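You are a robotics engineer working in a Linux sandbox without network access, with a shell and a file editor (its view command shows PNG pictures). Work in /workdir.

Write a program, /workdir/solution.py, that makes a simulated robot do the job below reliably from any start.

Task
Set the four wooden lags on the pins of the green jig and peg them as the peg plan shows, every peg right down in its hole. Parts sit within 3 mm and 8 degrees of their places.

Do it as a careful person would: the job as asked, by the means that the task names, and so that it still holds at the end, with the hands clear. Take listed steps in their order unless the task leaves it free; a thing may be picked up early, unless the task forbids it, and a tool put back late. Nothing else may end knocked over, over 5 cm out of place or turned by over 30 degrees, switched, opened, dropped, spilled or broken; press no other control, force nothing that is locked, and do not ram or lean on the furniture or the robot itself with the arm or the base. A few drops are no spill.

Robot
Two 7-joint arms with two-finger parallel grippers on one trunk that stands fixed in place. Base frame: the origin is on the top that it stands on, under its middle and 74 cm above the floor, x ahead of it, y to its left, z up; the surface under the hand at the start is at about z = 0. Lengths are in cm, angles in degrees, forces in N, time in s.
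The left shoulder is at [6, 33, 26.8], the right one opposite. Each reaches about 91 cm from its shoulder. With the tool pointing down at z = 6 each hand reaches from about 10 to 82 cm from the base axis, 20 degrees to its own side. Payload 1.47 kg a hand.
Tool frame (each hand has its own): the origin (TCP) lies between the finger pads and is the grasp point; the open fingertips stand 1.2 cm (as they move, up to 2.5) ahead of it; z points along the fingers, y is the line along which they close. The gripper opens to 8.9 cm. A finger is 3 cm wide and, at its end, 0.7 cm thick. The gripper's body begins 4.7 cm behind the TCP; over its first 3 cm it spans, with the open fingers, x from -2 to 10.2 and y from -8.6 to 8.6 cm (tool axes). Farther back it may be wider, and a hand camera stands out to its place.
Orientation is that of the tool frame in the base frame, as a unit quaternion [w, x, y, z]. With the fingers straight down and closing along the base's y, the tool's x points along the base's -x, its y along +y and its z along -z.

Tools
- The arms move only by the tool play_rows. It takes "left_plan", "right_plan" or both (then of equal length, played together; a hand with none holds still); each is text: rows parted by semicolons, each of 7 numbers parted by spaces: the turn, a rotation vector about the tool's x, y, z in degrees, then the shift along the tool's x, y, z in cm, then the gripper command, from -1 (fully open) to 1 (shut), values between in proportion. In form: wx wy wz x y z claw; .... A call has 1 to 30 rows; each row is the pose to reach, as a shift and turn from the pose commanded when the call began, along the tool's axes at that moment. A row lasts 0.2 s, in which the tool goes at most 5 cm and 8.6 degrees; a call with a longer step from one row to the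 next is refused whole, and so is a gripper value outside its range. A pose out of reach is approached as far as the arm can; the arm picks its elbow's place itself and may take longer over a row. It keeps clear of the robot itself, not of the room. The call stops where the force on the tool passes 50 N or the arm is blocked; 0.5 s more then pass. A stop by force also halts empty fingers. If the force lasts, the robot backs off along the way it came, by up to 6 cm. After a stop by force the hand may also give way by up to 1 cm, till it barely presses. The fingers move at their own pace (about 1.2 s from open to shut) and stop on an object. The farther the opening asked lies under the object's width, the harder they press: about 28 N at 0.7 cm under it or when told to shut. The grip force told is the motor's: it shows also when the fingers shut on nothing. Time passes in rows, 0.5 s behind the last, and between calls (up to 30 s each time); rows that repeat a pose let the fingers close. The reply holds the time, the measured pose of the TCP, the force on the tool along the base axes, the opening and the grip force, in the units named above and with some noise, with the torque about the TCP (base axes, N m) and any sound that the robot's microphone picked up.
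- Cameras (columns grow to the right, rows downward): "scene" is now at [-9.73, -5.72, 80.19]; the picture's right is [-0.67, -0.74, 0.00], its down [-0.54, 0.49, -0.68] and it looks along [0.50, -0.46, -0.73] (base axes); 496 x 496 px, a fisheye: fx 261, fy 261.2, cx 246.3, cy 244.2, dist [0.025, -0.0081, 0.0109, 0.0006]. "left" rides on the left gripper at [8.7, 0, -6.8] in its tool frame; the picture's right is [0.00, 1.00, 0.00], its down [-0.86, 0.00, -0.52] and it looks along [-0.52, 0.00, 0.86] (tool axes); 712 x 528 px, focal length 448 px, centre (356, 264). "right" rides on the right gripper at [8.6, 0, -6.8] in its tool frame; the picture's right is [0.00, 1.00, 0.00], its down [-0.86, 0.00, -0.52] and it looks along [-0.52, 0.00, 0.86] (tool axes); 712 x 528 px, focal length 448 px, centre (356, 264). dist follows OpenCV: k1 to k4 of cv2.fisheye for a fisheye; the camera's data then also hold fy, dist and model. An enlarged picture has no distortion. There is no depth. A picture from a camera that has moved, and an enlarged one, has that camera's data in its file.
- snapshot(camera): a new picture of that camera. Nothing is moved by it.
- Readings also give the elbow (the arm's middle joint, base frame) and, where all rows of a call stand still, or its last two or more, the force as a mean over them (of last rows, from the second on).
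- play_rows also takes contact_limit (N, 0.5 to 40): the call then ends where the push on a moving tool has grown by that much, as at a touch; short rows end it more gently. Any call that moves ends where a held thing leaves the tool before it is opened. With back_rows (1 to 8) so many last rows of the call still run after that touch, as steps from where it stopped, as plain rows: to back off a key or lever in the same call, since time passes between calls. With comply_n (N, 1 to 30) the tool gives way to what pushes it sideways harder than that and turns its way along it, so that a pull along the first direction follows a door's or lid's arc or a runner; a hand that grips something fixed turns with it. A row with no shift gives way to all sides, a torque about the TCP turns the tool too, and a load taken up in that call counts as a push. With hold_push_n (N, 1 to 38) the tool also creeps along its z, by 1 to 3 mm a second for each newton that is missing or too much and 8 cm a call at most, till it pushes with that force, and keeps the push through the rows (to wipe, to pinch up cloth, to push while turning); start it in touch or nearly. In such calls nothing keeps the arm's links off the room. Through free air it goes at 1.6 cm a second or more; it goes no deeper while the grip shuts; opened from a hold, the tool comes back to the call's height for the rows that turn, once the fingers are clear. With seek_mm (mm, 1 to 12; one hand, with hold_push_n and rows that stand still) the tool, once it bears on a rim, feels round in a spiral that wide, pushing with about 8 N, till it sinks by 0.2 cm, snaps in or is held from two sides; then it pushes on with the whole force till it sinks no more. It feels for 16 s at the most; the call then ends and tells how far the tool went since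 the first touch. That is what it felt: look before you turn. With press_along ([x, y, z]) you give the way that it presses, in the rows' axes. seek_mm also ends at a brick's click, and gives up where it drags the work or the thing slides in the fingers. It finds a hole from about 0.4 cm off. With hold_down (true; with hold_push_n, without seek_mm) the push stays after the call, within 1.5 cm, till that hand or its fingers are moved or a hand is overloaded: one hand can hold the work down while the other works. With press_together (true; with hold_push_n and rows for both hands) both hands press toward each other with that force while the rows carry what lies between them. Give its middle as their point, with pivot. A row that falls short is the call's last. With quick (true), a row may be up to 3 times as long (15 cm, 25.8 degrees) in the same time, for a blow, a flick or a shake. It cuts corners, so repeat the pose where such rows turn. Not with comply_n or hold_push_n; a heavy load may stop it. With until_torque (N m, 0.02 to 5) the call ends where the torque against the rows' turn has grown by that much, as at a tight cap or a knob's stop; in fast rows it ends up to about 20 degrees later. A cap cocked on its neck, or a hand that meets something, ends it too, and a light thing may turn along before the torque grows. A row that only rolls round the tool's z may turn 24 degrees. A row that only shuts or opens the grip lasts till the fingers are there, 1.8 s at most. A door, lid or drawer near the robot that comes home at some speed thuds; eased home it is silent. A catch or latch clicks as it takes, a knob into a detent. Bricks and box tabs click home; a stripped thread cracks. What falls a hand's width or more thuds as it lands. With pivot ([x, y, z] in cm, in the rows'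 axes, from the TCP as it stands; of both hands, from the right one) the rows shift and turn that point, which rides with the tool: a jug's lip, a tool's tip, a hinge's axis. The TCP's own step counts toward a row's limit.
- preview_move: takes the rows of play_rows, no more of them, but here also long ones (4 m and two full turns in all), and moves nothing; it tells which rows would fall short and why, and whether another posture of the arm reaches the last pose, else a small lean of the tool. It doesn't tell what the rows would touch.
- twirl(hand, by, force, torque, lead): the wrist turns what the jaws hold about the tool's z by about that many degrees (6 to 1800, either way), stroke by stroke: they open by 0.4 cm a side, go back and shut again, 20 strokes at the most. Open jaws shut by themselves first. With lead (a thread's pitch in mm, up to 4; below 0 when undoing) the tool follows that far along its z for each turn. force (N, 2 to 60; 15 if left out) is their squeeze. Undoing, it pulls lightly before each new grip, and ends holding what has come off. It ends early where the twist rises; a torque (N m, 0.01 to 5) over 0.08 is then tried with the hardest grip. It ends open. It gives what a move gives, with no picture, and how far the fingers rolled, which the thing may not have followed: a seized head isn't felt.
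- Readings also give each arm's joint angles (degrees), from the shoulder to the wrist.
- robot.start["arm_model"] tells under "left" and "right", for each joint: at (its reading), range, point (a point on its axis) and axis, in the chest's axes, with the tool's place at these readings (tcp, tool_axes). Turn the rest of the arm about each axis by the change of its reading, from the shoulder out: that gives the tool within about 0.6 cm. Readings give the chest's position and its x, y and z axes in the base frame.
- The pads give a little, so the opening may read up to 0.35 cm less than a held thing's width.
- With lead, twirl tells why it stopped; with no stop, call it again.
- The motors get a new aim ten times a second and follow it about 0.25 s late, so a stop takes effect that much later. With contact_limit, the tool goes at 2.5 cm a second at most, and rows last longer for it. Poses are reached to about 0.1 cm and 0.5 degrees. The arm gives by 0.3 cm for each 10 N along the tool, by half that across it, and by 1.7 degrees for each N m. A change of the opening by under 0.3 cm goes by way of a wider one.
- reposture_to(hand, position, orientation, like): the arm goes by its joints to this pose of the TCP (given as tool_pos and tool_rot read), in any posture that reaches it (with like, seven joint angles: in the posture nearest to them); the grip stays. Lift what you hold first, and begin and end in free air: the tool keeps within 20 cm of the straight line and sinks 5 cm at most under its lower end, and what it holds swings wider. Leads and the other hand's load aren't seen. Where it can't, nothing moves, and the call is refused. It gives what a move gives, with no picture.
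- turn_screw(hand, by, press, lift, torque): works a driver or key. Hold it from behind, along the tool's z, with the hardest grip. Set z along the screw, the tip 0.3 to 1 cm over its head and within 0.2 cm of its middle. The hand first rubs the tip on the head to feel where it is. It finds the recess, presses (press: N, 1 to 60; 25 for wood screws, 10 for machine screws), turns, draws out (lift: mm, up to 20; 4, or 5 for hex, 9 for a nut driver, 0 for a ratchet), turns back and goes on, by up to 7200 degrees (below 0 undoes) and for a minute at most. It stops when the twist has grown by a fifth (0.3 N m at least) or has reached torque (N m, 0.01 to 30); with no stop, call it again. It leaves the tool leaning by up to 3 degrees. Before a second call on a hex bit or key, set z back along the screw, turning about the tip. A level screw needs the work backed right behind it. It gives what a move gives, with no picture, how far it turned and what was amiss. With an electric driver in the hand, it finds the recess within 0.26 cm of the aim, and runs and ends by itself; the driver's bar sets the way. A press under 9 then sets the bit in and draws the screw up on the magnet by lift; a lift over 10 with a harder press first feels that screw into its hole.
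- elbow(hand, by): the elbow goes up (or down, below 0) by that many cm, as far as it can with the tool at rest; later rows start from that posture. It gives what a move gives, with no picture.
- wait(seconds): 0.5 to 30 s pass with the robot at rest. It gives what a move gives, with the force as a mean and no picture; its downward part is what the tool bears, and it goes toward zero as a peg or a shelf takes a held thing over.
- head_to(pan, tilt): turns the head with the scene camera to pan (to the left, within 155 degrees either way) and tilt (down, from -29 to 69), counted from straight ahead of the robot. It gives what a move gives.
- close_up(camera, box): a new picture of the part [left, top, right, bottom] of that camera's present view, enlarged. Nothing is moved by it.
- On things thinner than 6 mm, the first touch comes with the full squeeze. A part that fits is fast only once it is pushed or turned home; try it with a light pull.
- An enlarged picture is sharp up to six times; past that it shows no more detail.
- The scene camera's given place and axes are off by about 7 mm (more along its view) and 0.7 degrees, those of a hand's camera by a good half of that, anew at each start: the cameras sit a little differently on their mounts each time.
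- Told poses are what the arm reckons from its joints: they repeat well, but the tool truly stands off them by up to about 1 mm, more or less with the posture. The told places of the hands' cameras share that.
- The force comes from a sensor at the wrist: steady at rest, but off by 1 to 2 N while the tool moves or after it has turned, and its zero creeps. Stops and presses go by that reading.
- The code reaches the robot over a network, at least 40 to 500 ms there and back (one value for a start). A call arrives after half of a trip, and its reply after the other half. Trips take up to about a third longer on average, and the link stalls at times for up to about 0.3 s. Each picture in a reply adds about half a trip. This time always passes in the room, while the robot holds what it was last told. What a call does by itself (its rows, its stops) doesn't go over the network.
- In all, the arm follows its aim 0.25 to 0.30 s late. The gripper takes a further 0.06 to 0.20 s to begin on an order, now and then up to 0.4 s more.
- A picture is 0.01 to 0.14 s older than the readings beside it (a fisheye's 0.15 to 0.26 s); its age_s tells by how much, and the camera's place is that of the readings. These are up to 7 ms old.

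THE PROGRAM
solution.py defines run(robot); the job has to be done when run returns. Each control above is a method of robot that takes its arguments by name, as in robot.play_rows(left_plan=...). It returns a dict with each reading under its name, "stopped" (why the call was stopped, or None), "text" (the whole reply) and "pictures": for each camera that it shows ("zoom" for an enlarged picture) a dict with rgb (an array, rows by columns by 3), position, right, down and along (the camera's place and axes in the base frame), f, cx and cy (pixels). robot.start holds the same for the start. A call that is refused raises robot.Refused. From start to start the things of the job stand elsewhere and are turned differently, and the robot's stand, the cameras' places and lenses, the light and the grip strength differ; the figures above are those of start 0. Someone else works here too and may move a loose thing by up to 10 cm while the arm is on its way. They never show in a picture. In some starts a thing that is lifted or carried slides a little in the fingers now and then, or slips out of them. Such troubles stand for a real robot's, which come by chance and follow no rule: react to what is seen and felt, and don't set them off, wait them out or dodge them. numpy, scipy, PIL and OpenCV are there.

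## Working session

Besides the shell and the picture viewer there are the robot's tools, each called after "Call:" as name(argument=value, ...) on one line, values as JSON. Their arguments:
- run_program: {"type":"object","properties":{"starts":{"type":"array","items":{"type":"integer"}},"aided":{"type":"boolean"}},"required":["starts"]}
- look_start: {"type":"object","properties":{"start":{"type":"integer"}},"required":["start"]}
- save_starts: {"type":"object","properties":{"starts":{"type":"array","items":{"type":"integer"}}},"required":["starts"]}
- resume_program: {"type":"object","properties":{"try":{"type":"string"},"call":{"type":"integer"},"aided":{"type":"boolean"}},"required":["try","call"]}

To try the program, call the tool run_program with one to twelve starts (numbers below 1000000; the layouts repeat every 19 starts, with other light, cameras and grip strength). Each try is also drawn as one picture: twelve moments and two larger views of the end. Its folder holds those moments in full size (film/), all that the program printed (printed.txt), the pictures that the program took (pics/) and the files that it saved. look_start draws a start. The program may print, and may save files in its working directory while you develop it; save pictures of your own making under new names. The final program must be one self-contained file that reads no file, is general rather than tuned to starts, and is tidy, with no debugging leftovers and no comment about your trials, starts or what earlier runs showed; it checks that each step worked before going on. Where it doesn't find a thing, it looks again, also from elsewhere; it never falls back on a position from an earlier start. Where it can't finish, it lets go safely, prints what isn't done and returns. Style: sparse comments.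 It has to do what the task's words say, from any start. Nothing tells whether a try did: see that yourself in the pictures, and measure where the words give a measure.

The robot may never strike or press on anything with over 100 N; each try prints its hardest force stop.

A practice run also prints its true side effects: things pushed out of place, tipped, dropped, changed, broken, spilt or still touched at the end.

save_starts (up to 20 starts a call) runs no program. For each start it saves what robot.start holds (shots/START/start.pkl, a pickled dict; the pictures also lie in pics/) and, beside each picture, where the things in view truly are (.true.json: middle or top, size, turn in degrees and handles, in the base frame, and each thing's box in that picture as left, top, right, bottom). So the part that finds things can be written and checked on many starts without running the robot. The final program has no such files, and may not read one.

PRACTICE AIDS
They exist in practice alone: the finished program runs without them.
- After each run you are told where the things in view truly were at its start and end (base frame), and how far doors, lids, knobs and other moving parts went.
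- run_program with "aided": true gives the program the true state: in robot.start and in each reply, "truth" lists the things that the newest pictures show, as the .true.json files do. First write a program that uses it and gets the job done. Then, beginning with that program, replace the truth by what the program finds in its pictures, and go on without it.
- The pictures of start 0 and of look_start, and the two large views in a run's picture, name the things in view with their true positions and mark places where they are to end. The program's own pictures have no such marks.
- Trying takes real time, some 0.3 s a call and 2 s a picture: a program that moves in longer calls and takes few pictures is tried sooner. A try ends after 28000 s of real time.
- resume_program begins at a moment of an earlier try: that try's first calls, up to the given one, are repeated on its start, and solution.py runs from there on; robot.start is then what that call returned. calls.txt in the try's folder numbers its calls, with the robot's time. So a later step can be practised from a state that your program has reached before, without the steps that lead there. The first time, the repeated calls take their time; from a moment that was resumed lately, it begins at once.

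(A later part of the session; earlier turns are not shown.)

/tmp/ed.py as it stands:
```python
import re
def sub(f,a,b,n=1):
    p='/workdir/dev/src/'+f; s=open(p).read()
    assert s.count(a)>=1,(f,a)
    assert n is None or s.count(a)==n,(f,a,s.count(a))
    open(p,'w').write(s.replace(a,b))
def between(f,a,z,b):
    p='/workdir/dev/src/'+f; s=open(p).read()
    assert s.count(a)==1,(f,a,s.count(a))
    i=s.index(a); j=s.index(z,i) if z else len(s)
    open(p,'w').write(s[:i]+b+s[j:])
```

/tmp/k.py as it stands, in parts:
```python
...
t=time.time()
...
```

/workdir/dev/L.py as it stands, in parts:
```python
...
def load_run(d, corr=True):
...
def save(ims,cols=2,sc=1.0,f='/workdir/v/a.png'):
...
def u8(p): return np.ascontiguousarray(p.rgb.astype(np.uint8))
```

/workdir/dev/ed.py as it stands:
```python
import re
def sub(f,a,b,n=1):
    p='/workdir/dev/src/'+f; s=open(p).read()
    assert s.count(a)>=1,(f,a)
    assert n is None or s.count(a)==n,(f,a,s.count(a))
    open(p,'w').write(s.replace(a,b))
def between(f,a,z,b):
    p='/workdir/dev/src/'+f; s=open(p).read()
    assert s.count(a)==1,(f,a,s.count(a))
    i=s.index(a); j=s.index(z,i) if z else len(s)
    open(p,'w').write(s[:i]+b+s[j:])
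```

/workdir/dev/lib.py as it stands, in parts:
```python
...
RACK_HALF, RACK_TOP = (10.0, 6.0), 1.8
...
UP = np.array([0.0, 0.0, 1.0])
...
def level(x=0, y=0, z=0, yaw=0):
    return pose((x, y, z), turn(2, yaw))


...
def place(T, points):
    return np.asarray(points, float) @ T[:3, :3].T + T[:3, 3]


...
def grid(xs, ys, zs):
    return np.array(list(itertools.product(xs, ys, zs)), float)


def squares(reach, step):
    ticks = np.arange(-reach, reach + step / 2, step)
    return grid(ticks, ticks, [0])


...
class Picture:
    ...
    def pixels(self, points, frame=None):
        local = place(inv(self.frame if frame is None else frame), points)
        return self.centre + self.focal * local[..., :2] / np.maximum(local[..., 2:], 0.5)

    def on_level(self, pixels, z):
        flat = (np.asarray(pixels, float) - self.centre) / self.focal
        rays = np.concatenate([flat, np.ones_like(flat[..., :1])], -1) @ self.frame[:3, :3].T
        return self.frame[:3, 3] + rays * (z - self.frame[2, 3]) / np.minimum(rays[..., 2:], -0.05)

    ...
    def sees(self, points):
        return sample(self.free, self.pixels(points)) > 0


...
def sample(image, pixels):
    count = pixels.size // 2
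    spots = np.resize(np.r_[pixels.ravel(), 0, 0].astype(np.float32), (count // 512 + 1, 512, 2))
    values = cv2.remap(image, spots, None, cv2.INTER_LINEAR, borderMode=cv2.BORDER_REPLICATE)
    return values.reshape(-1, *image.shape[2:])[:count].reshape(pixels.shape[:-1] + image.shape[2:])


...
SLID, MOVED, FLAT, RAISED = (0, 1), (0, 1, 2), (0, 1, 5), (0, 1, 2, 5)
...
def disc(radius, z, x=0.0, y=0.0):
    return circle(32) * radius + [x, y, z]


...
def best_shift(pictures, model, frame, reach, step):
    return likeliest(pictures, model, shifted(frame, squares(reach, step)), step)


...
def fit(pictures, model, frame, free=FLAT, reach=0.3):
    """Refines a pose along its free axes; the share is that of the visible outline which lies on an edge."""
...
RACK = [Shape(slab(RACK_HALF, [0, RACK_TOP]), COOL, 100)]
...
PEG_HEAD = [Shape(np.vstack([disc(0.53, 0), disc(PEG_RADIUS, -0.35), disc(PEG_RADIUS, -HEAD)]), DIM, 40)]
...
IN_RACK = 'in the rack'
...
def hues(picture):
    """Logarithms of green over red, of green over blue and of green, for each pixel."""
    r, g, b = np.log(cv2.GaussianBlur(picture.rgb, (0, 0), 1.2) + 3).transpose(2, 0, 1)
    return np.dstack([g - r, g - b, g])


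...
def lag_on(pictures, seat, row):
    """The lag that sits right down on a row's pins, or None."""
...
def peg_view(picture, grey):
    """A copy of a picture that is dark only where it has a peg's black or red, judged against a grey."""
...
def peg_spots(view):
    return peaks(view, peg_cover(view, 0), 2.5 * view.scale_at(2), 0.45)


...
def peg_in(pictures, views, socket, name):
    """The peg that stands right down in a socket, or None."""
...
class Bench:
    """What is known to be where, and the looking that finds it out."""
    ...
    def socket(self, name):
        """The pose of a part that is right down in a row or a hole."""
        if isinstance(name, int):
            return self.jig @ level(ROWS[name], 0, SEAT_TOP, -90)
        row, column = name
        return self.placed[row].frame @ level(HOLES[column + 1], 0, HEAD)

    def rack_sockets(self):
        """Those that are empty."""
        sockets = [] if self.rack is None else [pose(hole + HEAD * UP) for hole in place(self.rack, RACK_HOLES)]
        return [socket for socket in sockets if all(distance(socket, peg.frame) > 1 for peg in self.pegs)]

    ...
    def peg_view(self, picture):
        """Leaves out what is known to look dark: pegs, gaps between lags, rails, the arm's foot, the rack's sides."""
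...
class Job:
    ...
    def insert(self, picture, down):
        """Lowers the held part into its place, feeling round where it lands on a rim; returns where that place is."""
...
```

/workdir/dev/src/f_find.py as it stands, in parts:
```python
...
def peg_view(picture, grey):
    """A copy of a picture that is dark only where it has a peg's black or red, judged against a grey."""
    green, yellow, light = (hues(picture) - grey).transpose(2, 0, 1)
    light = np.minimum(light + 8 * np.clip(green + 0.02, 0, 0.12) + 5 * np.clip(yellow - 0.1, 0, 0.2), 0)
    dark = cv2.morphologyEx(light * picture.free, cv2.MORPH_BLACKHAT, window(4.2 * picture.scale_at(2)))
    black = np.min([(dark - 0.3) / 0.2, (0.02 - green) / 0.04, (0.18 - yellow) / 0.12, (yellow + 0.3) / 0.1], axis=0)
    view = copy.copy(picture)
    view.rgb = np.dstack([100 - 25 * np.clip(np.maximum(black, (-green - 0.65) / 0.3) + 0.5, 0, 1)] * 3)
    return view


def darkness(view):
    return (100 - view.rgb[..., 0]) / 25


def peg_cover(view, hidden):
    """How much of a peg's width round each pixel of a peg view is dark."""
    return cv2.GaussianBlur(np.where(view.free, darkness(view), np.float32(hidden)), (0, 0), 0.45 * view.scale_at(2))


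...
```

```bash
cd /workdir; cat dev/L.py dev/hook.py dev/build.py dev/inj.sh dev/ev.sh dev/sum.py
```

```text
import sys, glob, pickle, types
sys.path.insert(0,'/workdir/dev')
from lib import *
import lib
from PIL import Image
np.set_printoptions(precision=3, suppress=True, linewidth=190)
class FakeEye: pass
def load_run(d, corr=True):
    if not d.startswith('/'): d='/workdir/runs/'+d
    L=pickle.load(open(d+'/log.pkl','rb'))
    rob=types.SimpleNamespace(start=L['start'])
    arm=Arm(rob); eye=Eye(rob,arm)
    files=sorted(f for f in glob.glob(d+'/pics/*.png') if not f.split('/')[-1].startswith('000_'))
    files.sort(key=lambda f:int(f.split('/')[-1].split('_')[0]))
    last=L['start']
    for e in L['log']:
        if 'right_tool_pos' in e.get('out',{}): last=e['out']
        e['last']=last
    es=[e for e in L['log'] if 'shot' in e]
    if corr and es: eye.correction=es[-1]['correction']
    class Pics:
        def __len__(s): return len(es)
        def __getitem__(s,k):
            e=es[k-1]; shot=dict(e['shot']); shot['rgb']=np.array(Image.open(files[k-1]).convert('RGB'))
            p=Picture(eye,shot,e['last']); p.truth=e['out'].get('truth'); return p
    return types.SimpleNamespace(P=Pics(),arm=arm,eye=eye,log=L['log'],start=L['start'],files=files,n=len(es))
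def load_old(run,names):
    import u
    s=pickle.load(open(f"/workdir/shots/{run.split('start')[1]}/start.pkl",'rb')); rob=types.SimpleNamespace(start=s)
    eye=Eye(rob,Arm(rob)); out=[]
    for n in names.split():
        p=u.load(f'/workdir/runs/{run}/{n}.pkl'); out.append(Picture(eye,p,p['last']))
    return eye,out
def save(ims,cols=2,sc=1.0,f='/workdir/v/a.png'):
    ims=[np.clip(i,0,255).astype(np.uint8) for i in ims]
    ims=[np.dstack([i]*3) if i.ndim==2 else i for i in ims]
    h=max(i.shape[0] for i in ims); w=max(i.shape[1] for i in ims)
    ims=[np.pad(i,((0,h-i.shape[0]),(0,w-i.shape[1]),(0,0))) for i in ims]
    while len(ims)%cols: ims.append(ims[0]*0)
    M=np.vstack([np.hstack(ims[i:i+cols]) for i in range(0,len(ims),cols)])
    if sc!=1: M=cv2.resize(M,None,fx=sc,fy=sc,interpolation=cv2.INTER_AREA if sc<1 else cv2.INTER_CUBIC)
    Image.fromarray(M).save(f)
def dots(im,uv,col=(255,0,255),r=1):
    for x,y in np.asarray(uv).reshape(-1,2):
        if abs(x)<5000 and abs(y)<5000: cv2.circle(im,(int(round(x*16)),int(round(y*16))),int(r*16),col,-1,cv2.LINE_AA,4)
    return im
def u8(p): return np.ascontiguousarray(p.rgb.astype(np.uint8))


# ---- development hooks (not part of the final file) ----
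import pickle as _pickle, time as _time, traceback as _tb
_run = run


class _Logged:
    def __init__(self, robot):
        self._r, self.start, self.Refused = robot, robot.start, robot.Refused
        self.last, self.n, self.log, self.pics = robot.start, 0, [], 0

    def __getattr__(self, name):
        f = getattr(self._r, name)

        def call(**kw):
            self.n += 1
            try:
                o = f(**kw)
            except self.Refused as e:
                self.log.append(dict(n=self.n, name=name, kw=kw, refused=str(e)))
                note('REFUSED', name, str(e)[:150])
                raise
            if 'right_tool_pos' in o:
                self.last = o
            e = dict(n=self.n, name=name, kw=kw, out={k: v for k, v in o.items() if k != 'pictures'})
            if o.get('pictures'):
                self.pics += 1
                p = list(o['pictures'].values())[0]
                e['shot'] = {k: v for k, v in p.items() if k != 'rgb'}
                e['pic'] = self.pics
                e['opening'] = self.last['right_opening']
                e['correction'] = _EYE[0].correction.copy() if _EYE else np.eye(4)
            self.log.append(e)
            return o
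        return call


_EYE, _ROB = [], []
_eye_init = Eye.__init__


def _init(self, *a):
    _eye_init(self, *a)
    _EYE.append(self)


Eye.__init__ = _init


def note(*a):
    r = _ROB[0]
    with np.printoptions(precision=2, suppress=True, linewidth=200):
        with open('notes.txt', 'a') as f:
            print(f"[{r.last.get('time', 0):.0f}s c{r.n} p{r.pics}]", *[f'{x:.2f}' if isinstance(x, float) else x for x in a], file=f)


def run(robot):
    r = _Logged(robot)
    _ROB.append(r)
    try:
        _run(r)
    except Exception:
        note(_tb.format_exc())
        print(_tb.format_exc()[-900:])
    finally:
        start = {k: v for k, v in robot.start.items() if k != 'pictures'}
        start['pictures'] = {c: {k: v for k, v in p.items() if k != 'rgb'} for c, p in robot.start.get('pictures', {}).items()}
        _pickle.dump(dict(start=start, log=r.log), open('log.pkl', 'wb'))
        note('END cpu', _time.process_time())
"""python3 dev/build.py [final] [extra files...]: lines holding only a note(...) call are dropped from the final build"""
import sys, glob, re
args=sys.argv[1:]
final='final' in args
extra=[a for a in args if a!='final']
parts=[open(f).read().rstrip('\n')+'\n' for f in sorted(glob.glob('/workdir/dev/src/*.py'))]
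s='\n\n'.join(parts)
open('/workdir/dev/lib.py','w').write(s+'\n\ndef note(*a):\n    if VERBOSE: print(*a)\nVERBOSE=False\n')
if final:
    s=''.join(l for l in s.splitlines(True) if not re.match(r'\s*note\(',l))
else:
    s+=''.join('\n\n'+open(f).read() for f in extra)+open('/workdir/dev/hook.py').read()
open('/workdir/solution.py','w').write(s)
compile(s,'solution.py','exec')
print(len(s.splitlines()),'lines')
#!/bin/bash
# inj.sh N_LAG N_PEG SEED [lo hi]
echo "N_LAG, N_PEG, SEED, SPAN, P_DROP = $1, $2, $3, (${4:-0.05}, ${5:-0.9}), dict(lag=0.5, peg=0.25)" > /tmp/injcfg.py
python3 /workdir/dev/build.py /tmp/injcfg.py /workdir/dev/p_inject.py
#!/bin/bash
grep -E "MOVE|STOCK|SETBACK|INJECT|\] peg |REFUSED|ERROR" runs/$1/notes.txt | grep -vE "MOVE .* 2.15\] -> \(|MOVE lag .* 0.7 \] -> [0-3]" | sed -E 's/ +/ /g; s/\[ /[/g' | cut -c1-${2:-150}
"""python3 dev/sum.py 015 [-v]: verdict from truth (aided) or printed text, setbacks"""
import sys,glob,re,pickle
for d in sorted(glob.glob(f'/workdir/runs/{sys.argv[1]}_start*'),key=lambda d:int(d.split('start')[1])):
    N=open(d+'/notes.txt').read().splitlines()
    P=open(d+'/printed.txt').read().strip().splitlines()
    print('==',d.split('/')[-1],N[-1],'| moves',sum('MOVE' in l for l in N),'seeks',sum('] seek' in l for l in N),'exams',sum('] examine' in l for l in N),'confirms',sum('] confirm' in l for l in N),'refused',sum('REFUSED' in l for l in N),'|',P[-1][:90] if P else '')
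    for l in N:
        if re.search('SETBACK|INJECT|Error',l): print('   ',l[:150])
```

```bash
cd /workdir; cat > /tmp/a.py <<'E'
import sys; sys.path.insert(0,'/workdir/dev')
from L import *
R=load_run('018_start105')
save([u8(R.P[k]) for k in (44,54,73,70)],2)
E
python3 /tmp/a.py
```

```text
(no output)
```

View /workdir/v/a.png

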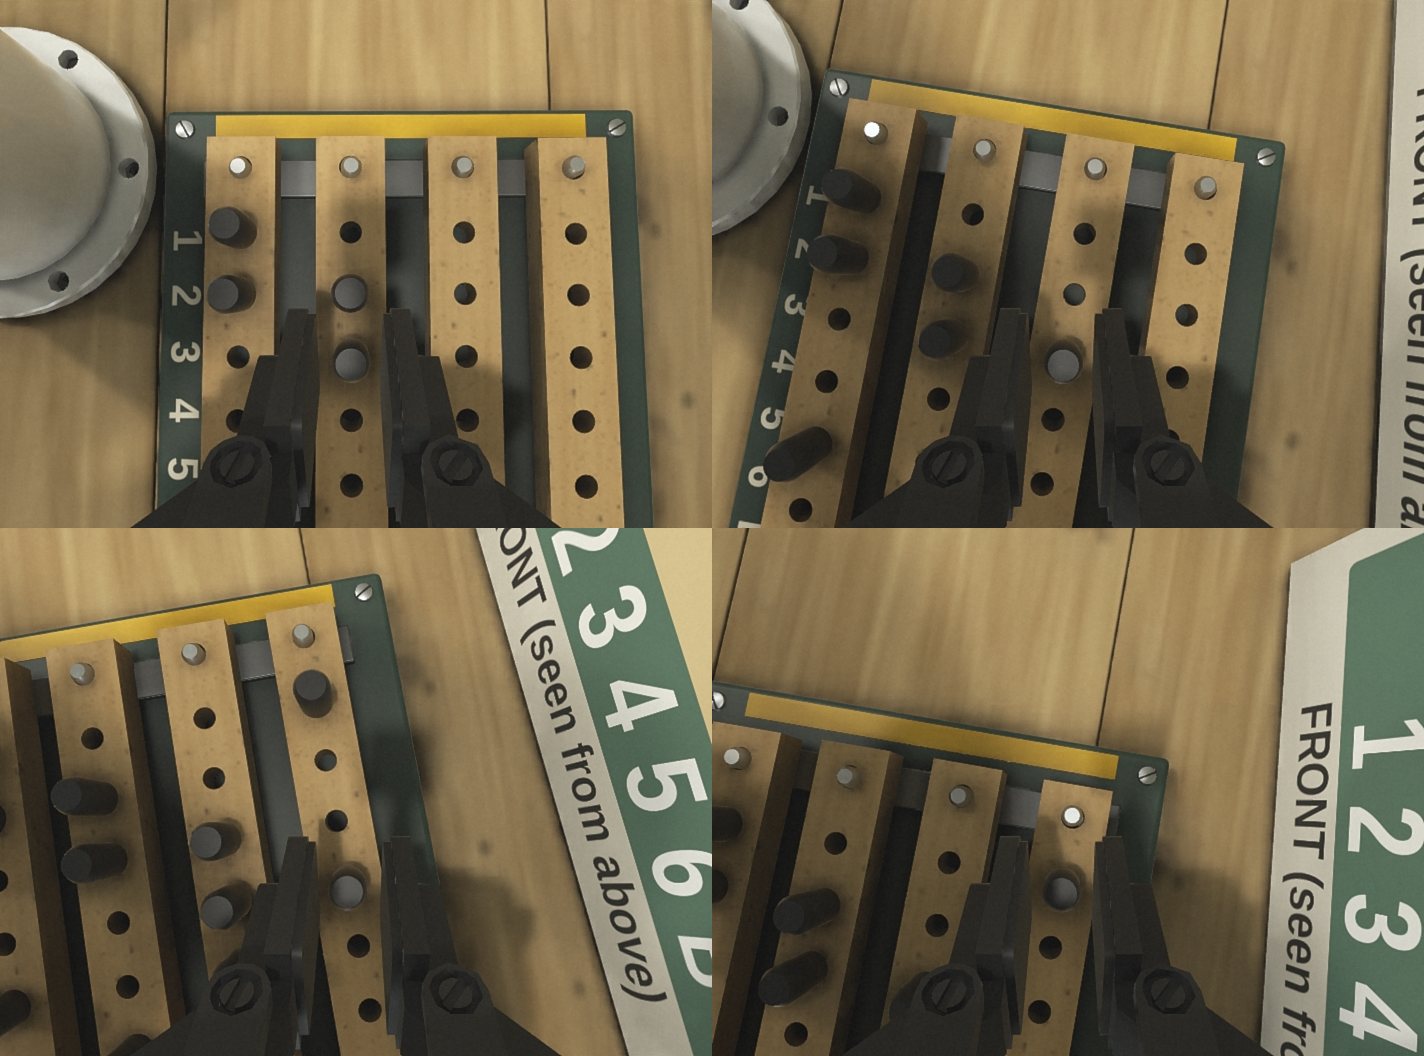

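```bash
cd /workdir; grep -n -A32 "MOVE.*(3, 5)" runs/018_start108/notes.txt | cut -c1-130 | head -48; cat > /tmp/a.py <<'E'
import sys; sys.path.insert(0,'/workdir/dev')
from L import *
R=load_run('018_start108')
save([u8(R.P[k]) for k in (77,78,81,82)],2)
E
python3 /tmp/a.py
```

```text
154:[404s c267 p70] MOVE black peg [ 17.   -58.55   2.15] -> (3, 5) [ 29.37 -37.55   3.35] cost 0.69 grip 0 [-0.71  0.    1.21] [ 
155-[408s c270 p71] sight 1.00 [-0.04  0.04  0.  ]
156-[414s c273 p71] gripped 1.29 20.70 [0.1, -0.3, 0.0]
157-[418s c276 p72] mark 0.95 [ 0.01 -0.1   0.07]
158-[422s c278 p72] down 0.03 [-0.2, 0.2, 0.9]
159-[424s c281 p73] socket (3, 5) 0.72 0.75 [-0.01 -0.06  0.  ]
160-[424s c281 p73] MOVE black peg [ 12.99 -58.56   2.15] -> (3, 0) [ 29.35 -26.05   3.35] cost 0.98 grip 0 [-0.71  0.    1.21] [ 
161-[428s c284 p74] sight 1.00 [-0.05  0.04  0.  ]
162-[434s c287 p74] gripped 1.29 20.80 [0.1, 0.0, 0.0]
163-[438s c290 p75] mark 0.97 [ 0.   -0.06  0.05]
164-[442s c292 p75] down -0.01 [-0.1, -0.2, 0.9]
165-[444s c295 p76] socket (3, 0) 0.85 0.97 [-0.06  0.03  0.  ]
166-[450s c300 p78] seat 0 0.67 0.08 0.15
167-[450s c300 p78] seat 1 0.78 0.07 0.15
168-[450s c300 p78] seat 2 0.78 0.05 0.16
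169-[450s c300 p78] seat 3 0.77 0.05 0.21
170-[450s c300 p78] socket (0, 1) 0.48 0.95 [ 0.01 -0.   -0.05]
171-[450s c300 p78] socket (0, 4) 0.48 0.99 [ 0.02 -0.01 -0.06]
172-[450s c300 p78] socket (0, 6) 0.55 0.94 [-0.02  0.02 -0.18]
173-[450s c300 p78] socket (1, 2) 0.45 0.95 [ 0.    0.01 -0.03]
174-[450s c300 p78] socket (1, 5) 0.48 0.99 [ 0.02  0.03 -0.08]
175-[450s c300 p78] socket (2, 2) 0.53 1.00 [-0.04 -0.   -0.07]
176-[450s c300 p78] socket (2, 3) 0.52 0.96 [-0.04  0.01 -0.04]
177-[450s c300 p78] socket (2, 4) 0.52 0.96 [-0.03  0.03 -0.03]
178-[450s c300 p78] socket (3, 0) 0.56 1.00 [-0.03  0.05 -0.15]
179-[450s c300 p78] socket (3, 3) 0.47 0.90 [-0.01  0.   -0.03]
180-[450s c300 p78] socket (3, 5) 0.49 0.95 [-0.01  0.01 -0.04]
181-[454s c304 p80] rack 0.97
182-[454s c304 p80] gap -4.20 -0.01 [ 18.8  -34.89   2.3 ]
183-[454s c304 p80] gap 0.00 -0.01 [ 23.   -37.29   2.3 ]
184-[454s c304 p80] gap 4.20 -0.01 [ 27.2  -35.08   2.3 ]
185-[454s c304 p80] examine [ 20.72 -28.33   3.6 ]
186-[462s c310 p83] peg 0.35 0.21 0.98374414 0.20 [ 20.91 -28.38   4.38] 179.48
```

View /workdir/v/a.png

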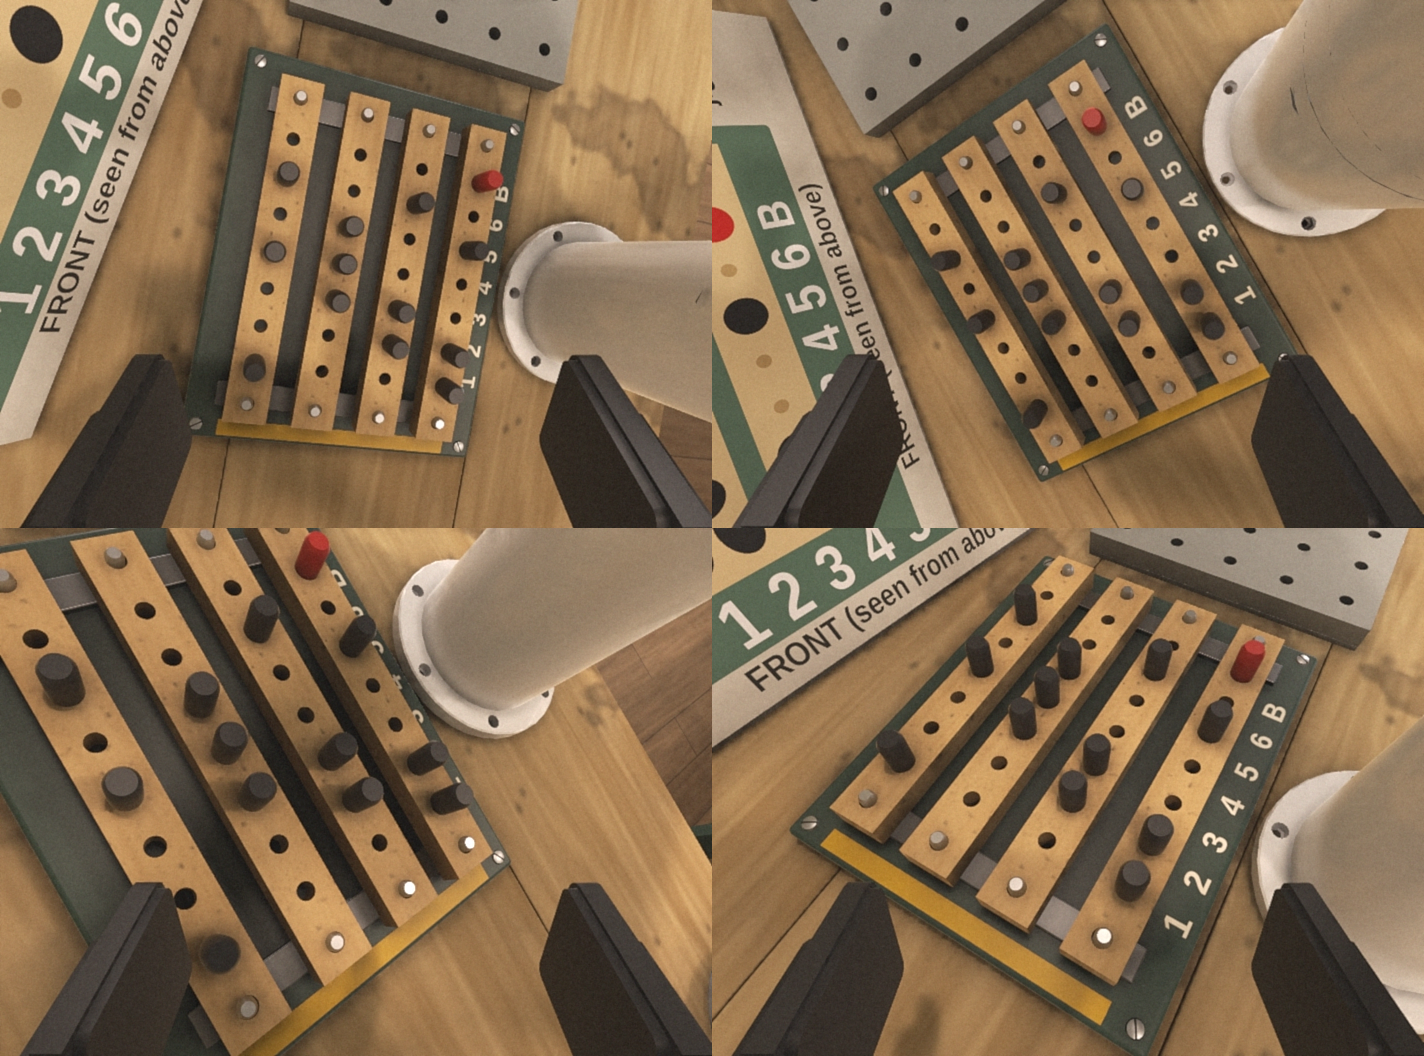

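```bash
cd /workdir; cat dev/replay.py; for d in runs/018_start1*; do echo $d $(grep "socket" $d/notes.txt | awk '{for(i=1;i<=NF;i++) if($i ~ /^0\.[0-9]+$|^1\.00$/){print $i; break}}' | sort | head -8 | tr '\n' ' '); done
```

```text
"""python3 dev/replay.py sol_016 016_start1: replays a run offline, pickling the state at each examine"""
import sys, glob, pickle, importlib, os, copy, types
sys.path.insert(0,'/workdir/dev')
import numpy as np
from PIL import Image
S=importlib.import_module(sys.argv[1]); name=sys.argv[2]; d='/workdir/runs/'+name
L=pickle.load(open(d+'/log.pkl','rb'))
files=[f for f in glob.glob(d+'/pics/*.png') if not f.split('/')[-1].startswith('000_')]
files.sort(key=lambda f:int(f.split('/')[-1].split('_')[0]))
class Rob:
    class Refused(Exception): pass
    def __init__(s):
        s.start=L['start']; s.k=0
        s.start['pictures']['right']['rgb']=np.array(Image.open(d+'/pics/000_right.png').convert('RGB'))
    def __getattr__(s,n):
        def call(**kw):
            e=L['log'][s.k]; s.k+=1
            assert e['name']==n,(s.k,e['name'],n)
            if 'refused' in e: raise s.Refused(e['refused'])
            o=dict(e['out'])
            if 'shot' in e:
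                o['pictures']={'right':dict(e['shot'],rgb=np.array(Image.open(files[e['pic']-1]).convert('RGB')))}
            return o
        return call
out=[]
ex=S.Bench.examine
def examine(self,line):
    r=S._ROB[0]; p0=r.pics
    st=dict(line=line,jig=self.jig,rack=self.rack,grey=self.grey,parts=[(p.kind.name,p.kind is S.LAG_ON_EDGE,p.frame,p.place) for p in self.parts])
    ex(self,line)
    st['pics']=list(range(p0+1,r.pics+1)); out.append(st)
    pickle.dump(out,open(f'/workdir/dev/ex_{name}.pkl','wb'))
S.Bench.examine=examine
os.makedirs('/tmp/rp_'+name,exist_ok=True); os.chdir('/tmp/rp_'+name)
if os.path.exists('notes.txt'): os.remove('notes.txt')
S.run(Rob())
print(len(out))
runs/018_start100 0.53 0.54 0.56 0.58 0.59 0.61 0.62 0.62
runs/018_start101 0.57 0.59 0.59 0.60 0.60 0.63 0.64 0.65
runs/018_start102 0.61 0.63 0.65 0.65 0.67 0.68 0.69 0.69
runs/018_start103 0.55 0.55 0.57 0.58 0.58 0.59 0.60 0.60
runs/018_start104 0.56 0.56 0.57 0.58 0.58 0.59 0.59 0.59
runs/018_start105 0.55 0.57 0.57 0.58 0.59 0.59 0.59 0.60
runs/018_start106 0.53 0.53 0.54 0.55 0.56 0.56 0.58 0.58
runs/018_start107 0.58 0.58 0.59 0.59 0.59 0.59 0.60 0.60
runs/018_start108 0.45 0.46 0.47 0.48 0.48 0.48 0.49 0.52
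runs/018_start109 0.55 0.55 0.56 0.57 0.57 0.58 0.59 0.59
```

```bash
cd /workdir; cat > dev/t_sock.py <<'E'
import sys,re,os; sys.path.insert(0,'/workdir/dev')
from L import *
PLANSET={(0,0),(0,1),(0,4),(0,6),(1,1),(1,2),(1,5),(2,2),(2,3),(2,4),(3,0),(3,3),(3,5)}
def cases():
    out=[]
    for d in sorted(glob.glob('/workdir/runs/0*_start*')):
        if not (os.path.exists(d+'/notes.txt') and os.path.exists(d+'/log.pkl') and os.path.exists(d+'/pics')): continue
        if 'All lags' not in open(d+'/printed.txt').read(): continue
        N=open(d+'/notes.txt').read().splitlines()
        cal=[l for l in N if '] calibrated' in l]
        st=[l for l in N if '] seat 3' in l]
        rk=[l for l in N if '] rack ' in l]
        if not (cal and st and rk): continue
        m=re.search(r'calibrated \S+ \[\s*(\S+)\s+(\S+?)\s*\] (\S+)',cal[-1]); jig=level(float(m[1]),float(m[2]),0,float(m[3]))
        p=int(re.search(r' p(\d+)\]',st[-1])[1]); pr=int(re.search(r' p(\d+)\]',rk[0])[1])
        out.append((d,jig,p,pr))
    return out
def setup(d,jig,p,pr):
    R=load_run(d); b=Bench(R.arm,R.eye); b.jig=jig
    rp=[R.P[pr-1],R.P[pr]]
    b.rack=fit(rp,RACK,level(21,jig[1,3]-21.5),reach=0.9).frame
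    top = place(b.rack, squares(5, 0.5) + RACK_TOP * UP)
    b.grey = np.median(np.vstack([sample(hues(picture), picture.pixels(top)) for picture in rp]), axis=0)
    ps=[R.P[p-1],R.P[p]]
    for row in range(4): b.parts+=filter(None,[lag_on(ps,b.socket(row),row)])
    return R,b,ps,rp
if __name__=='__main__':
  for c in cases():
    R,b,ps,rp=setup(*c)
    if len(b.parts)<4: print(c[0],'lags?'); continue
    views=[b.peg_view(p) for p in ps]
    rows={True:[],False:[]}
    for hole in itertools.product(range(4),range(7)):
        s=b.socket(hole)
        g=best_shift(ps,PEG_HEAD,s,0.2,0.1)
        Y=[PEG_HEAD[0]._replace(colour=(0,-1,0.7))]
        rows[hole in PLANSET].append([g.share,best_shift(views,PEG_HEAD,s,0.2,0.1).share,best_shift(ps,Y,s,0.2,0.1).share,fit(ps,PEG_HEAD,g.frame,MOVED,0.2).share])
    print(c[0][14:],'peg min',np.min(rows[True],0).round(2),'empty max',np.max(rows[False],0).round(2),b.grey.round(2))
E
time python3 dev/t_sock.py
```

```text
017_start2 peg min [0.83 0.31 0.7  0.91] empty max [0.22 0.05 0.21 0.4 ] [-0.05  0.1   4.51]
018_start100 peg min [0.72 0.29 0.6  0.84] empty max [0.25 0.09 0.22 0.31] [-0.08  0.1   4.6 ]
018_start101 peg min [0.78 0.33 0.68 0.81] empty max [0.25 0.04 0.22 0.39] [-0.03  0.08  4.72]
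018_start102 peg min [0.79 0.41 0.64 0.8 ] empty max [0.23 0.06 0.2  0.31] [-0.08  0.09  4.51]
018_start103 peg min [0.6  0.33 0.53 0.74] empty max [0.24 0.08 0.22 0.39] [-0.06  0.13  4.72]
018_start104 peg min [0.84 0.33 0.71 0.89] empty max [0.25 0.03 0.21 0.35] [-0.07  0.11  4.75]
018_start105 peg min [0.65 0.35 0.59 0.72] empty max [0.29 0.1  0.25 0.34] [-0.    0.09  4.77]
018_start106 peg min [0.81 0.27 0.71 0.84] empty max [0.22 0.06 0.2  0.34] [-0.02  0.04  4.51]
018_start107 peg min [0.8  0.31 0.67 0.89] empty max [0.26 0.05 0.21 0.35] [-0.02  0.06  4.81]
018_start108 peg min [0.77 0.14 0.67 0.84] empty max [0.25 0.03 0.22 0.41] [-0.09  0.11  4.5 ]
018_start109 peg min [0.8  0.34 0.71 0.89] empty max [0.25 0.04 0.22 0.39] [-0.06  0.13  4.85]
real	0m7.899s
user	0m7.992s
sys	0m0.096s
```

```bash
cd /workdir; cat > /tmp/a.py <<'E'
import sys,re,os; sys.path.insert(0,'/workdir/dev')
from L import *
for d in sorted(glob.glob('/workdir/runs/0*_start*')):
    if not (os.path.exists(d+'/notes.txt') and os.path.exists(d+'/log.pkl') and os.path.exists(d+'/pics')): continue
    N=open(d+'/notes.txt').read().splitlines()
    cal=[l for l in N if '] calibrated' in l]
    rk=[l for l in N if 'socket in the rack' in l]
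    if not (cal and rk): continue
    m=re.search(r'calibrated \S+ \[\s*(\S+)\s+(\S+?)\s*\] (\S+)',cal[-1]); jig=level(float(m[1]),float(m[2]),0,float(m[3]))
    pr=int(re.search(r' p(\d+)\]',rk[0])[1])
    R=load_run(d); b=Bench(R.arm,R.eye); b.jig=jig
    rp=[R.P[pr-1],R.P[pr]]
    b.rack=fit(rp,RACK,level(21,jig[1,3]-21.5),reach=0.9).frame
    top = place(b.rack, squares(5, 0.5) + RACK_TOP * UP)
    b.grey = np.median(np.vstack([sample(hues(picture), picture.pixels(top)) for picture in rp]), axis=0)
    views=[b.peg_view(p) for p in rp]
    rows=[]
    for s in b.rack_sockets():
        g=best_shift(rp,PEG_HEAD,s,0.2,0.1)
        rows.append([g.share,best_shift(views,PEG_HEAD,s,0.2,0.1).share,fit(rp,PEG_HEAD,g.frame,MOVED,0.2).share])
    rows=np.array(rows); t=rows[:,0]+rows[:,1]>0.8
    print(d[14:],t.sum(),'peg min',rows[t].min(0).round(2),'empty max',rows[~t].max(0).round(2))
E
python3 /tmp/a.py
```

```text
015_start11 12 peg min [0.95 0.53 1.  ] empty max [0.26 0.15 0.24]
015_start2 13 peg min [0.88 0.54 0.96] empty max [0.24 0.13 0.24]
015_start3 13 peg min [0.92 0.52 0.96] empty max [0.27 0.13 0.38]
015_start9 12 peg min [0.88 0.4  0.94] empty max [0.26 0.13 0.26]
016_start0 13 peg min [0.91 0.56 1.  ] empty max [0.25 0.13 0.21]
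016_start1 13 peg min [0.93 0.32 1.  ] empty max [0.27 0.09 0.25]
016_start2 13 peg min [0.89 0.51 0.94] empty max [0.23 0.14 0.24]
016_start5 13 peg min [0.93 0.24 0.95] empty max [0.25 0.14 0.21]
017_start1 13 peg min [0.92 0.3  1.  ] empty max [0.25 0.08 0.25]
017_start2 13 peg min [0.9  0.54 0.98] empty max [0.24 0.13 0.25]
017_start4 13 peg min [0.84 0.39 0.91] empty max [0.24 0.13 0.22]
017_start7 12 peg min [0.93 0.47 0.99] empty max [0.27 0.14 0.29]
018_start100 13 peg min [0.83 0.41 0.95] empty max [0.24 0.14 0.21]
018_start101 12 peg min [0.91 0.49 0.98] empty max [0.25 0.12 0.34]
018_start102 12 peg min [0.89 0.61 0.92] empty max [0.25 0.17 0.22]
018_start103 13 peg min [0.84 0.45 0.95] empty max [0.25 0.13 0.25]
018_start104 12 peg min [0.91 0.54 1.  ] empty max [0.28 0.15 0.32]
018_start105 13 peg min [0.91 0.4  1.  ] empty max [0.26 0.13 0.24]
018_start106 12 peg min [0.92 0.47 0.99] empty max [0.25 0.13 0.22]
018_start107 13 peg min [0.89 0.41 0.96] empty max [0.26 0.1  0.24]
018_start108 13 peg min [0.78 0.13 0.9 ] empty max [0.26 0.13 0.35]
018_start109 12 peg min [0.87 0.5  0.92] empty max [0.26 0.15 0.26]
```

```bash
cd /workdir; grep -A12 "^def peg_in" dev/src_v2/f_find.py; cat > /tmp/a.py <<'E'
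import sys,re,os; sys.path.insert(0,'/workdir/dev')
from t_sock import *
ims=[]
for c in cases():
    R,b,ps,rp=setup(*c)
    H=[];C=[]
    for p in ps:
        v=peg_view(p,b.grey); cov=peg_cover(v,0); h=hues(p)-b.grey
        for hole in PLANSET-{(0,6)}:
            pts=place(b.socket(hole),np.vstack([disc(0.35,-0.3),disc(0.35,-1)]))
            if p.sees(pts).all():
                H.append(np.median(sample(h,p.pixels(pts)),0)); C.append(sample(cov,p.pixels(place(b.socket(hole),grid([0],[0],[-0.5,-1,-1.5])))).max())
    H=np.array(H)
    print(c[0][14:],'jig: min',H.min(0).round(2),'med',np.median(H,0).round(2),'max',H.max(0).round(2),'cover',np.sort(C)[:4].round(2),np.median(C).round(2))
    if '108' in c[0]:
        ims+=[u8(ps[1]),255*darkness(peg_view(ps[1],b.grey)),u8(rp[0]),255*darkness(peg_view(rp[0],b.grey))]
save(ims)
E
python3 /tmp/a.py
```

```text
def peg_in(pictures, views, socket, name):
    """The peg that stands right down in a socket, or None."""
    guess = best_shift(pictures + views, PEG_HEAD, socket, 0.2, 0.1)
    if guess.share < 0.45:
        return None
    peg = fit(pictures, PEG_HEAD, guess.frame, MOVED if len(pictures) > 1 else SLID, 0.2)
    note('socket', name, guess.share, peg.share, peg.frame[:3, 3] - socket[:3, 3])
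    if peg.share < 0.45 or distance(peg.frame, socket) > 0.3 or abs(peg.frame[2, 3] - socket[2, 3]) > 0.45:
        return None
    return Part(peg_colour(pictures, peg.frame), levelled(peg.frame, socket[2, 3]), name)


def confirm_peg(pictures, views, line, clutter):
017_start2 jig: min [-0.04 -0.03 -0.64] med [-0.02 -0.02 -0.54] max [-0.01 -0.01 -0.36] cover [0.36 0.59 0.62 0.63] 0.7
018_start100 jig: min [-0.03 -0.03 -0.87] med [-0.01 -0.02 -0.58] max [ 0.    0.   -0.17] cover [0.15 0.28 0.32 0.41] 0.69
018_start101 jig: min [-0.04 -0.02 -1.02] med [-0.02 -0.01 -0.77] max [-0.01  0.01 -0.3 ] cover [0.44 0.67 0.68 0.68] 0.7
018_start102 jig: min [-0.04 -0.03 -0.95] med [-0.02 -0.01 -0.83] max [-0.01  0.   -0.53] cover [0.65 0.69 0.7  0.71] 0.73
018_start103 jig: min [-0.03 -0.04 -0.93] med [-0.01 -0.02 -0.66] max [-0.   -0.   -0.24] cover [0.36 0.45 0.46 0.59] 0.72
018_start104 jig: min [-0.05 -0.02 -0.85] med [-0.04  0.   -0.63] max [-0.02  0.02 -0.42] cover [0.63 0.64 0.66 0.66] 0.69
018_start105 jig: min [-0.03 -0.03 -1.05] med [-0.01 -0.02 -0.75] max [-0.    0.   -0.28] cover [0.29 0.33 0.65 0.69] 0.72
018_start106 jig: min [-0.05 -0.03 -0.66] med [-0.03 -0.01 -0.4 ] max [-0.01  0.01 -0.16] cover [0.12 0.28 0.3  0.31] 0.64
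018_start107 jig: min [-0.03 -0.02 -1.03] med [-0.02 -0.02 -0.69] max [ 0.01  0.   -0.32] cover [0.5  0.53 0.55 0.55] 0.69
018_start108 jig: min [-0.05 -0.02 -0.59] med [-0.03 -0.01 -0.23] max [-0.02  0.02  0.04] cover [0.02 0.02 0.1  0.13] 0.41
018_start109 jig: min [-0.03 -0.05 -0.77] med [-0.   -0.04 -0.67] max [ 0.01  0.01 -0.49] cover [0.54 0.57 0.57 0.57] 0.63
```

View /workdir/v/a.png

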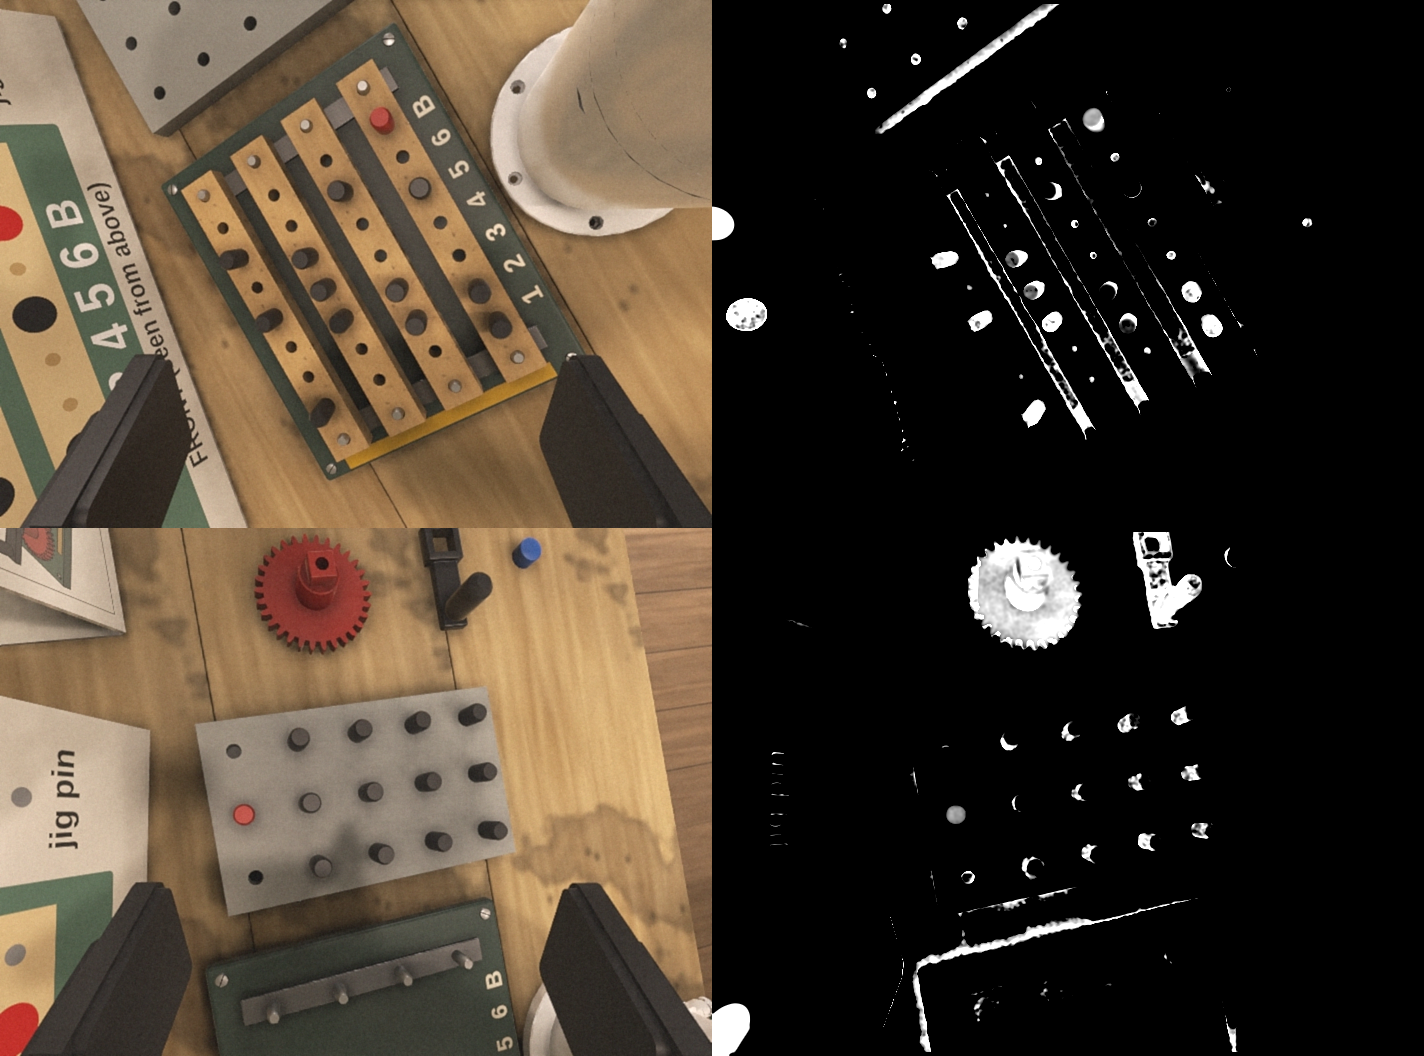

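```bash
cd /workdir; cat dev/t_e.py dev/ex.py; cat > /tmp/a.py <<'E'
import sys,re,os; sys.path.insert(0,'/workdir/dev')
from t_sock import *
ims=[]
for c in cases():
    R,b,ps,rp=setup(*c)
    g0=b.grey.copy(); lags=list(b.parts)
    jp=[peg_in(ps,[],b.socket(h),h) for h in PLANSET]
    kp=list(filter(None,[peg_in(rp,[],s,IN_RACK) for s in b.rack_sockets()]))
    s=''
    for off in (0,0.1,0.2,0.3):
        b.grey=g0+[0,0,off]; C=[]; n=0
        b.parts=lags+jp
        def count(p):
            sp=p.on_level(peg_spots(b.peg_view(p)),1.5).reshape(-1,3)
            return ((sp[:,0]>-3)&(sp[:,0]<36)&(sp[:,1]>b.jig[1,3]-30)&(sp[:,1]<b.jig[1,3]+40)).sum()
        for p in ps:
            v=peg_view(p,b.grey); cov=peg_cover(v,0)
            for hole in PLANSET-{(0,6)}:
                C.append(sample(cov,p.pixels(place(b.socket(hole),grid([0],[0],[-0.5,-1,-1.5])))).max())
            n+=count(p)
        b.parts=kp
        m=sum(count(R.P[k]) for k in range(1,c[3]+1) if k!=4)
        s+=f' | {np.mean(np.array(C)>0.45):.2f} {n} {m}'
    print(c[0][14:],len(kp),s)
E
python3 /tmp/a.py
```

```text
import sys,time; sys.path.insert(0,'dev')
from ex import *
last=[]
lib.note=lambda *a: last.append(a)
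for n,c in enumerate(cases(sys.argv[2:])):
    if n%2!=int(sys.argv[1]): continue
    last.clear(); t0=time.time()
    f=c.b.peg_near([c.R.P[k] for k in c.ks],c.line,c.spot); t=c.truth
    a=[a for a in last if a[0]=='peg']
    print('T' if t else 'F','%.3f'%a[0][4] if a else 0,c.name[4:],c.i,a and np.round(a[0][1:4],2),f is not None and (place(f,[0,0,-1.65]).round(1),round(tilt_of(f))),t and (t['name'][0],t['centre'],t['tilt']),'%.1fs'%(time.time()-t0))
import sys,os; sys.path.insert(0,'/workdir/dev')
from L import *
def mkbench(R,st):
    b=Bench(R.arm,R.eye); b.jig,b.rack,b.grey=st['jig'],st['rack'],st['grey']
    K={'lag':LAG,'black peg':BLACK_PEG,'red peg':RED_PEG}
    b.parts=[Part(LAG_ON_EDGE if e else K[n],f,pl) for n,e,f,pl in st['parts']]
    return b
def cases(names=None):
    for f in sorted(glob.glob('/workdir/dev/ex_*.pkl')):
        name=f.split('ex_')[1][:-4]
        if names and name not in names: continue
        R=load_run(name); es=[e for e in R.log if 'shot' in e]
        for i,st in enumerate(pickle.load(open(f,'rb'))):
            if len(st['pics'])<2: continue
            b=mkbench(R,st); line=st['line']
            spot=line[np.argmax(block_gap(balls_at(line)[:,None],b.clutter())>0.5)]
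            T={tuple(t['centre']):t for k in st['pics'] for t in es[k-1]['out'].get('truth') or [] if t['name'].endswith('peg')}
            T=[t for c,t in T.items() if all(norm(p.middle-c)>0.6 for p in b.pegs) and norm((spot-c)[:2])<3.5]
            yield types.SimpleNamespace(name=name,i=i,R=R,b=b,line=line,spot=spot,ks=st['pics'],truth=T[0] if T else None)
if __name__=='__main__':
    for c in cases():
        t=c.truth
        print(c.name[4:],c.i,c.ks[0],place(inv(c.b.jig),c.spot).round(1),t and (t['name'][0],t['centre'],t['yaw'],t['tilt']))
017_start2 13  | 0.96 0 9 | 1.00 0 15 | 1.00 0 17 | 1.00 1 24
018_start100 13  | 0.83 6 17 | 0.92 9 18 | 1.00 8 22 | 1.00 8 24
018_start101 12  | 0.96 0 3 | 1.00 0 3 | 1.00 0 3 | 1.00 0 6
018_start102 12  | 1.00 0 5 | 1.00 0 6 | 1.00 0 11 | 1.00 0 15
018_start103 13  | 0.92 2 12 | 1.00 3 15 | 1.00 5 20 | 1.00 5 22
018_start104 12  | 1.00 0 7 | 1.00 0 8 | 1.00 0 11 | 1.00 0 14
018_start105 13  | 0.92 0 7 | 1.00 0 7 | 1.00 0 8 | 1.00 0 10
018_start106 12  | 0.75 0 15 | 0.96 0 16 | 1.00 0 20 | 1.00 0 22
018_start107 13  | 1.00 0 1 | 1.00 0 1 | 1.00 0 1 | 1.00 0 1
018_start108 13  | 0.42 0 9 | 0.62 0 9 | 0.71 0 13 | 0.79 0 15
018_start109 12  | 1.00 2 6 | 1.00 2 6 | 1.00 2 8 | 1.00 3 15
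```

```bash
cd /workdir; ls dev/ex_*; (python3 dev/t_e.py 0 > /tmp/e0_old.txt & python3 dev/t_e.py 1 > /tmp/e1_old.txt; wait); python3 - <<'E'
import sys; sys.path.insert(0,'/workdir/dev')
from ed import *
sub('f_find.py',"light = np.minimum(light + 8 * np.clip(green + 0.02, 0, 0.12)","light = np.minimum(light - 0.2 + 8 * np.clip(green + 0.02, 0, 0.12)")
E
python3 dev/build.py; (python3 dev/t_e.py 0 > /tmp/e0.txt & python3 dev/t_e.py 1 > /tmp/e1.txt; wait); for v in _old ""; do echo T $(cat /tmp/e0$v.txt /tmp/e1$v.txt | grep ^T | cut -d' ' -f2 | sort -n| head -12);  echo F $(cat /tmp/e0$v.txt /tmp/e1$v.txt | grep ^F | cut -d' ' -f2 | sort -rn| head -12); done
```

```text
dev/ex_016_start0.pkl
dev/ex_016_start1.pkl
dev/ex_016_start2.pkl
dev/ex_016_start5.pkl
1844 lines
T 0.091 0.096 0.116 0.128 0.136 0.138 0.143 0.145 0.147 0.153 0.177 0.192
F 0.047 0.046 0.045 0.044 0.042 0.036 0.032 0.029 0.026 0.020 0.019 0.018
T 0.091 0.104 0.116 0.127 0.137 0.139 0.143 0.149 0.152 0.161 0.187 0.196
F 0.060 0.051 0.050 0.047 0.046 0.045 0.032 0.029 0.026 0.020 0.019 0.019
```

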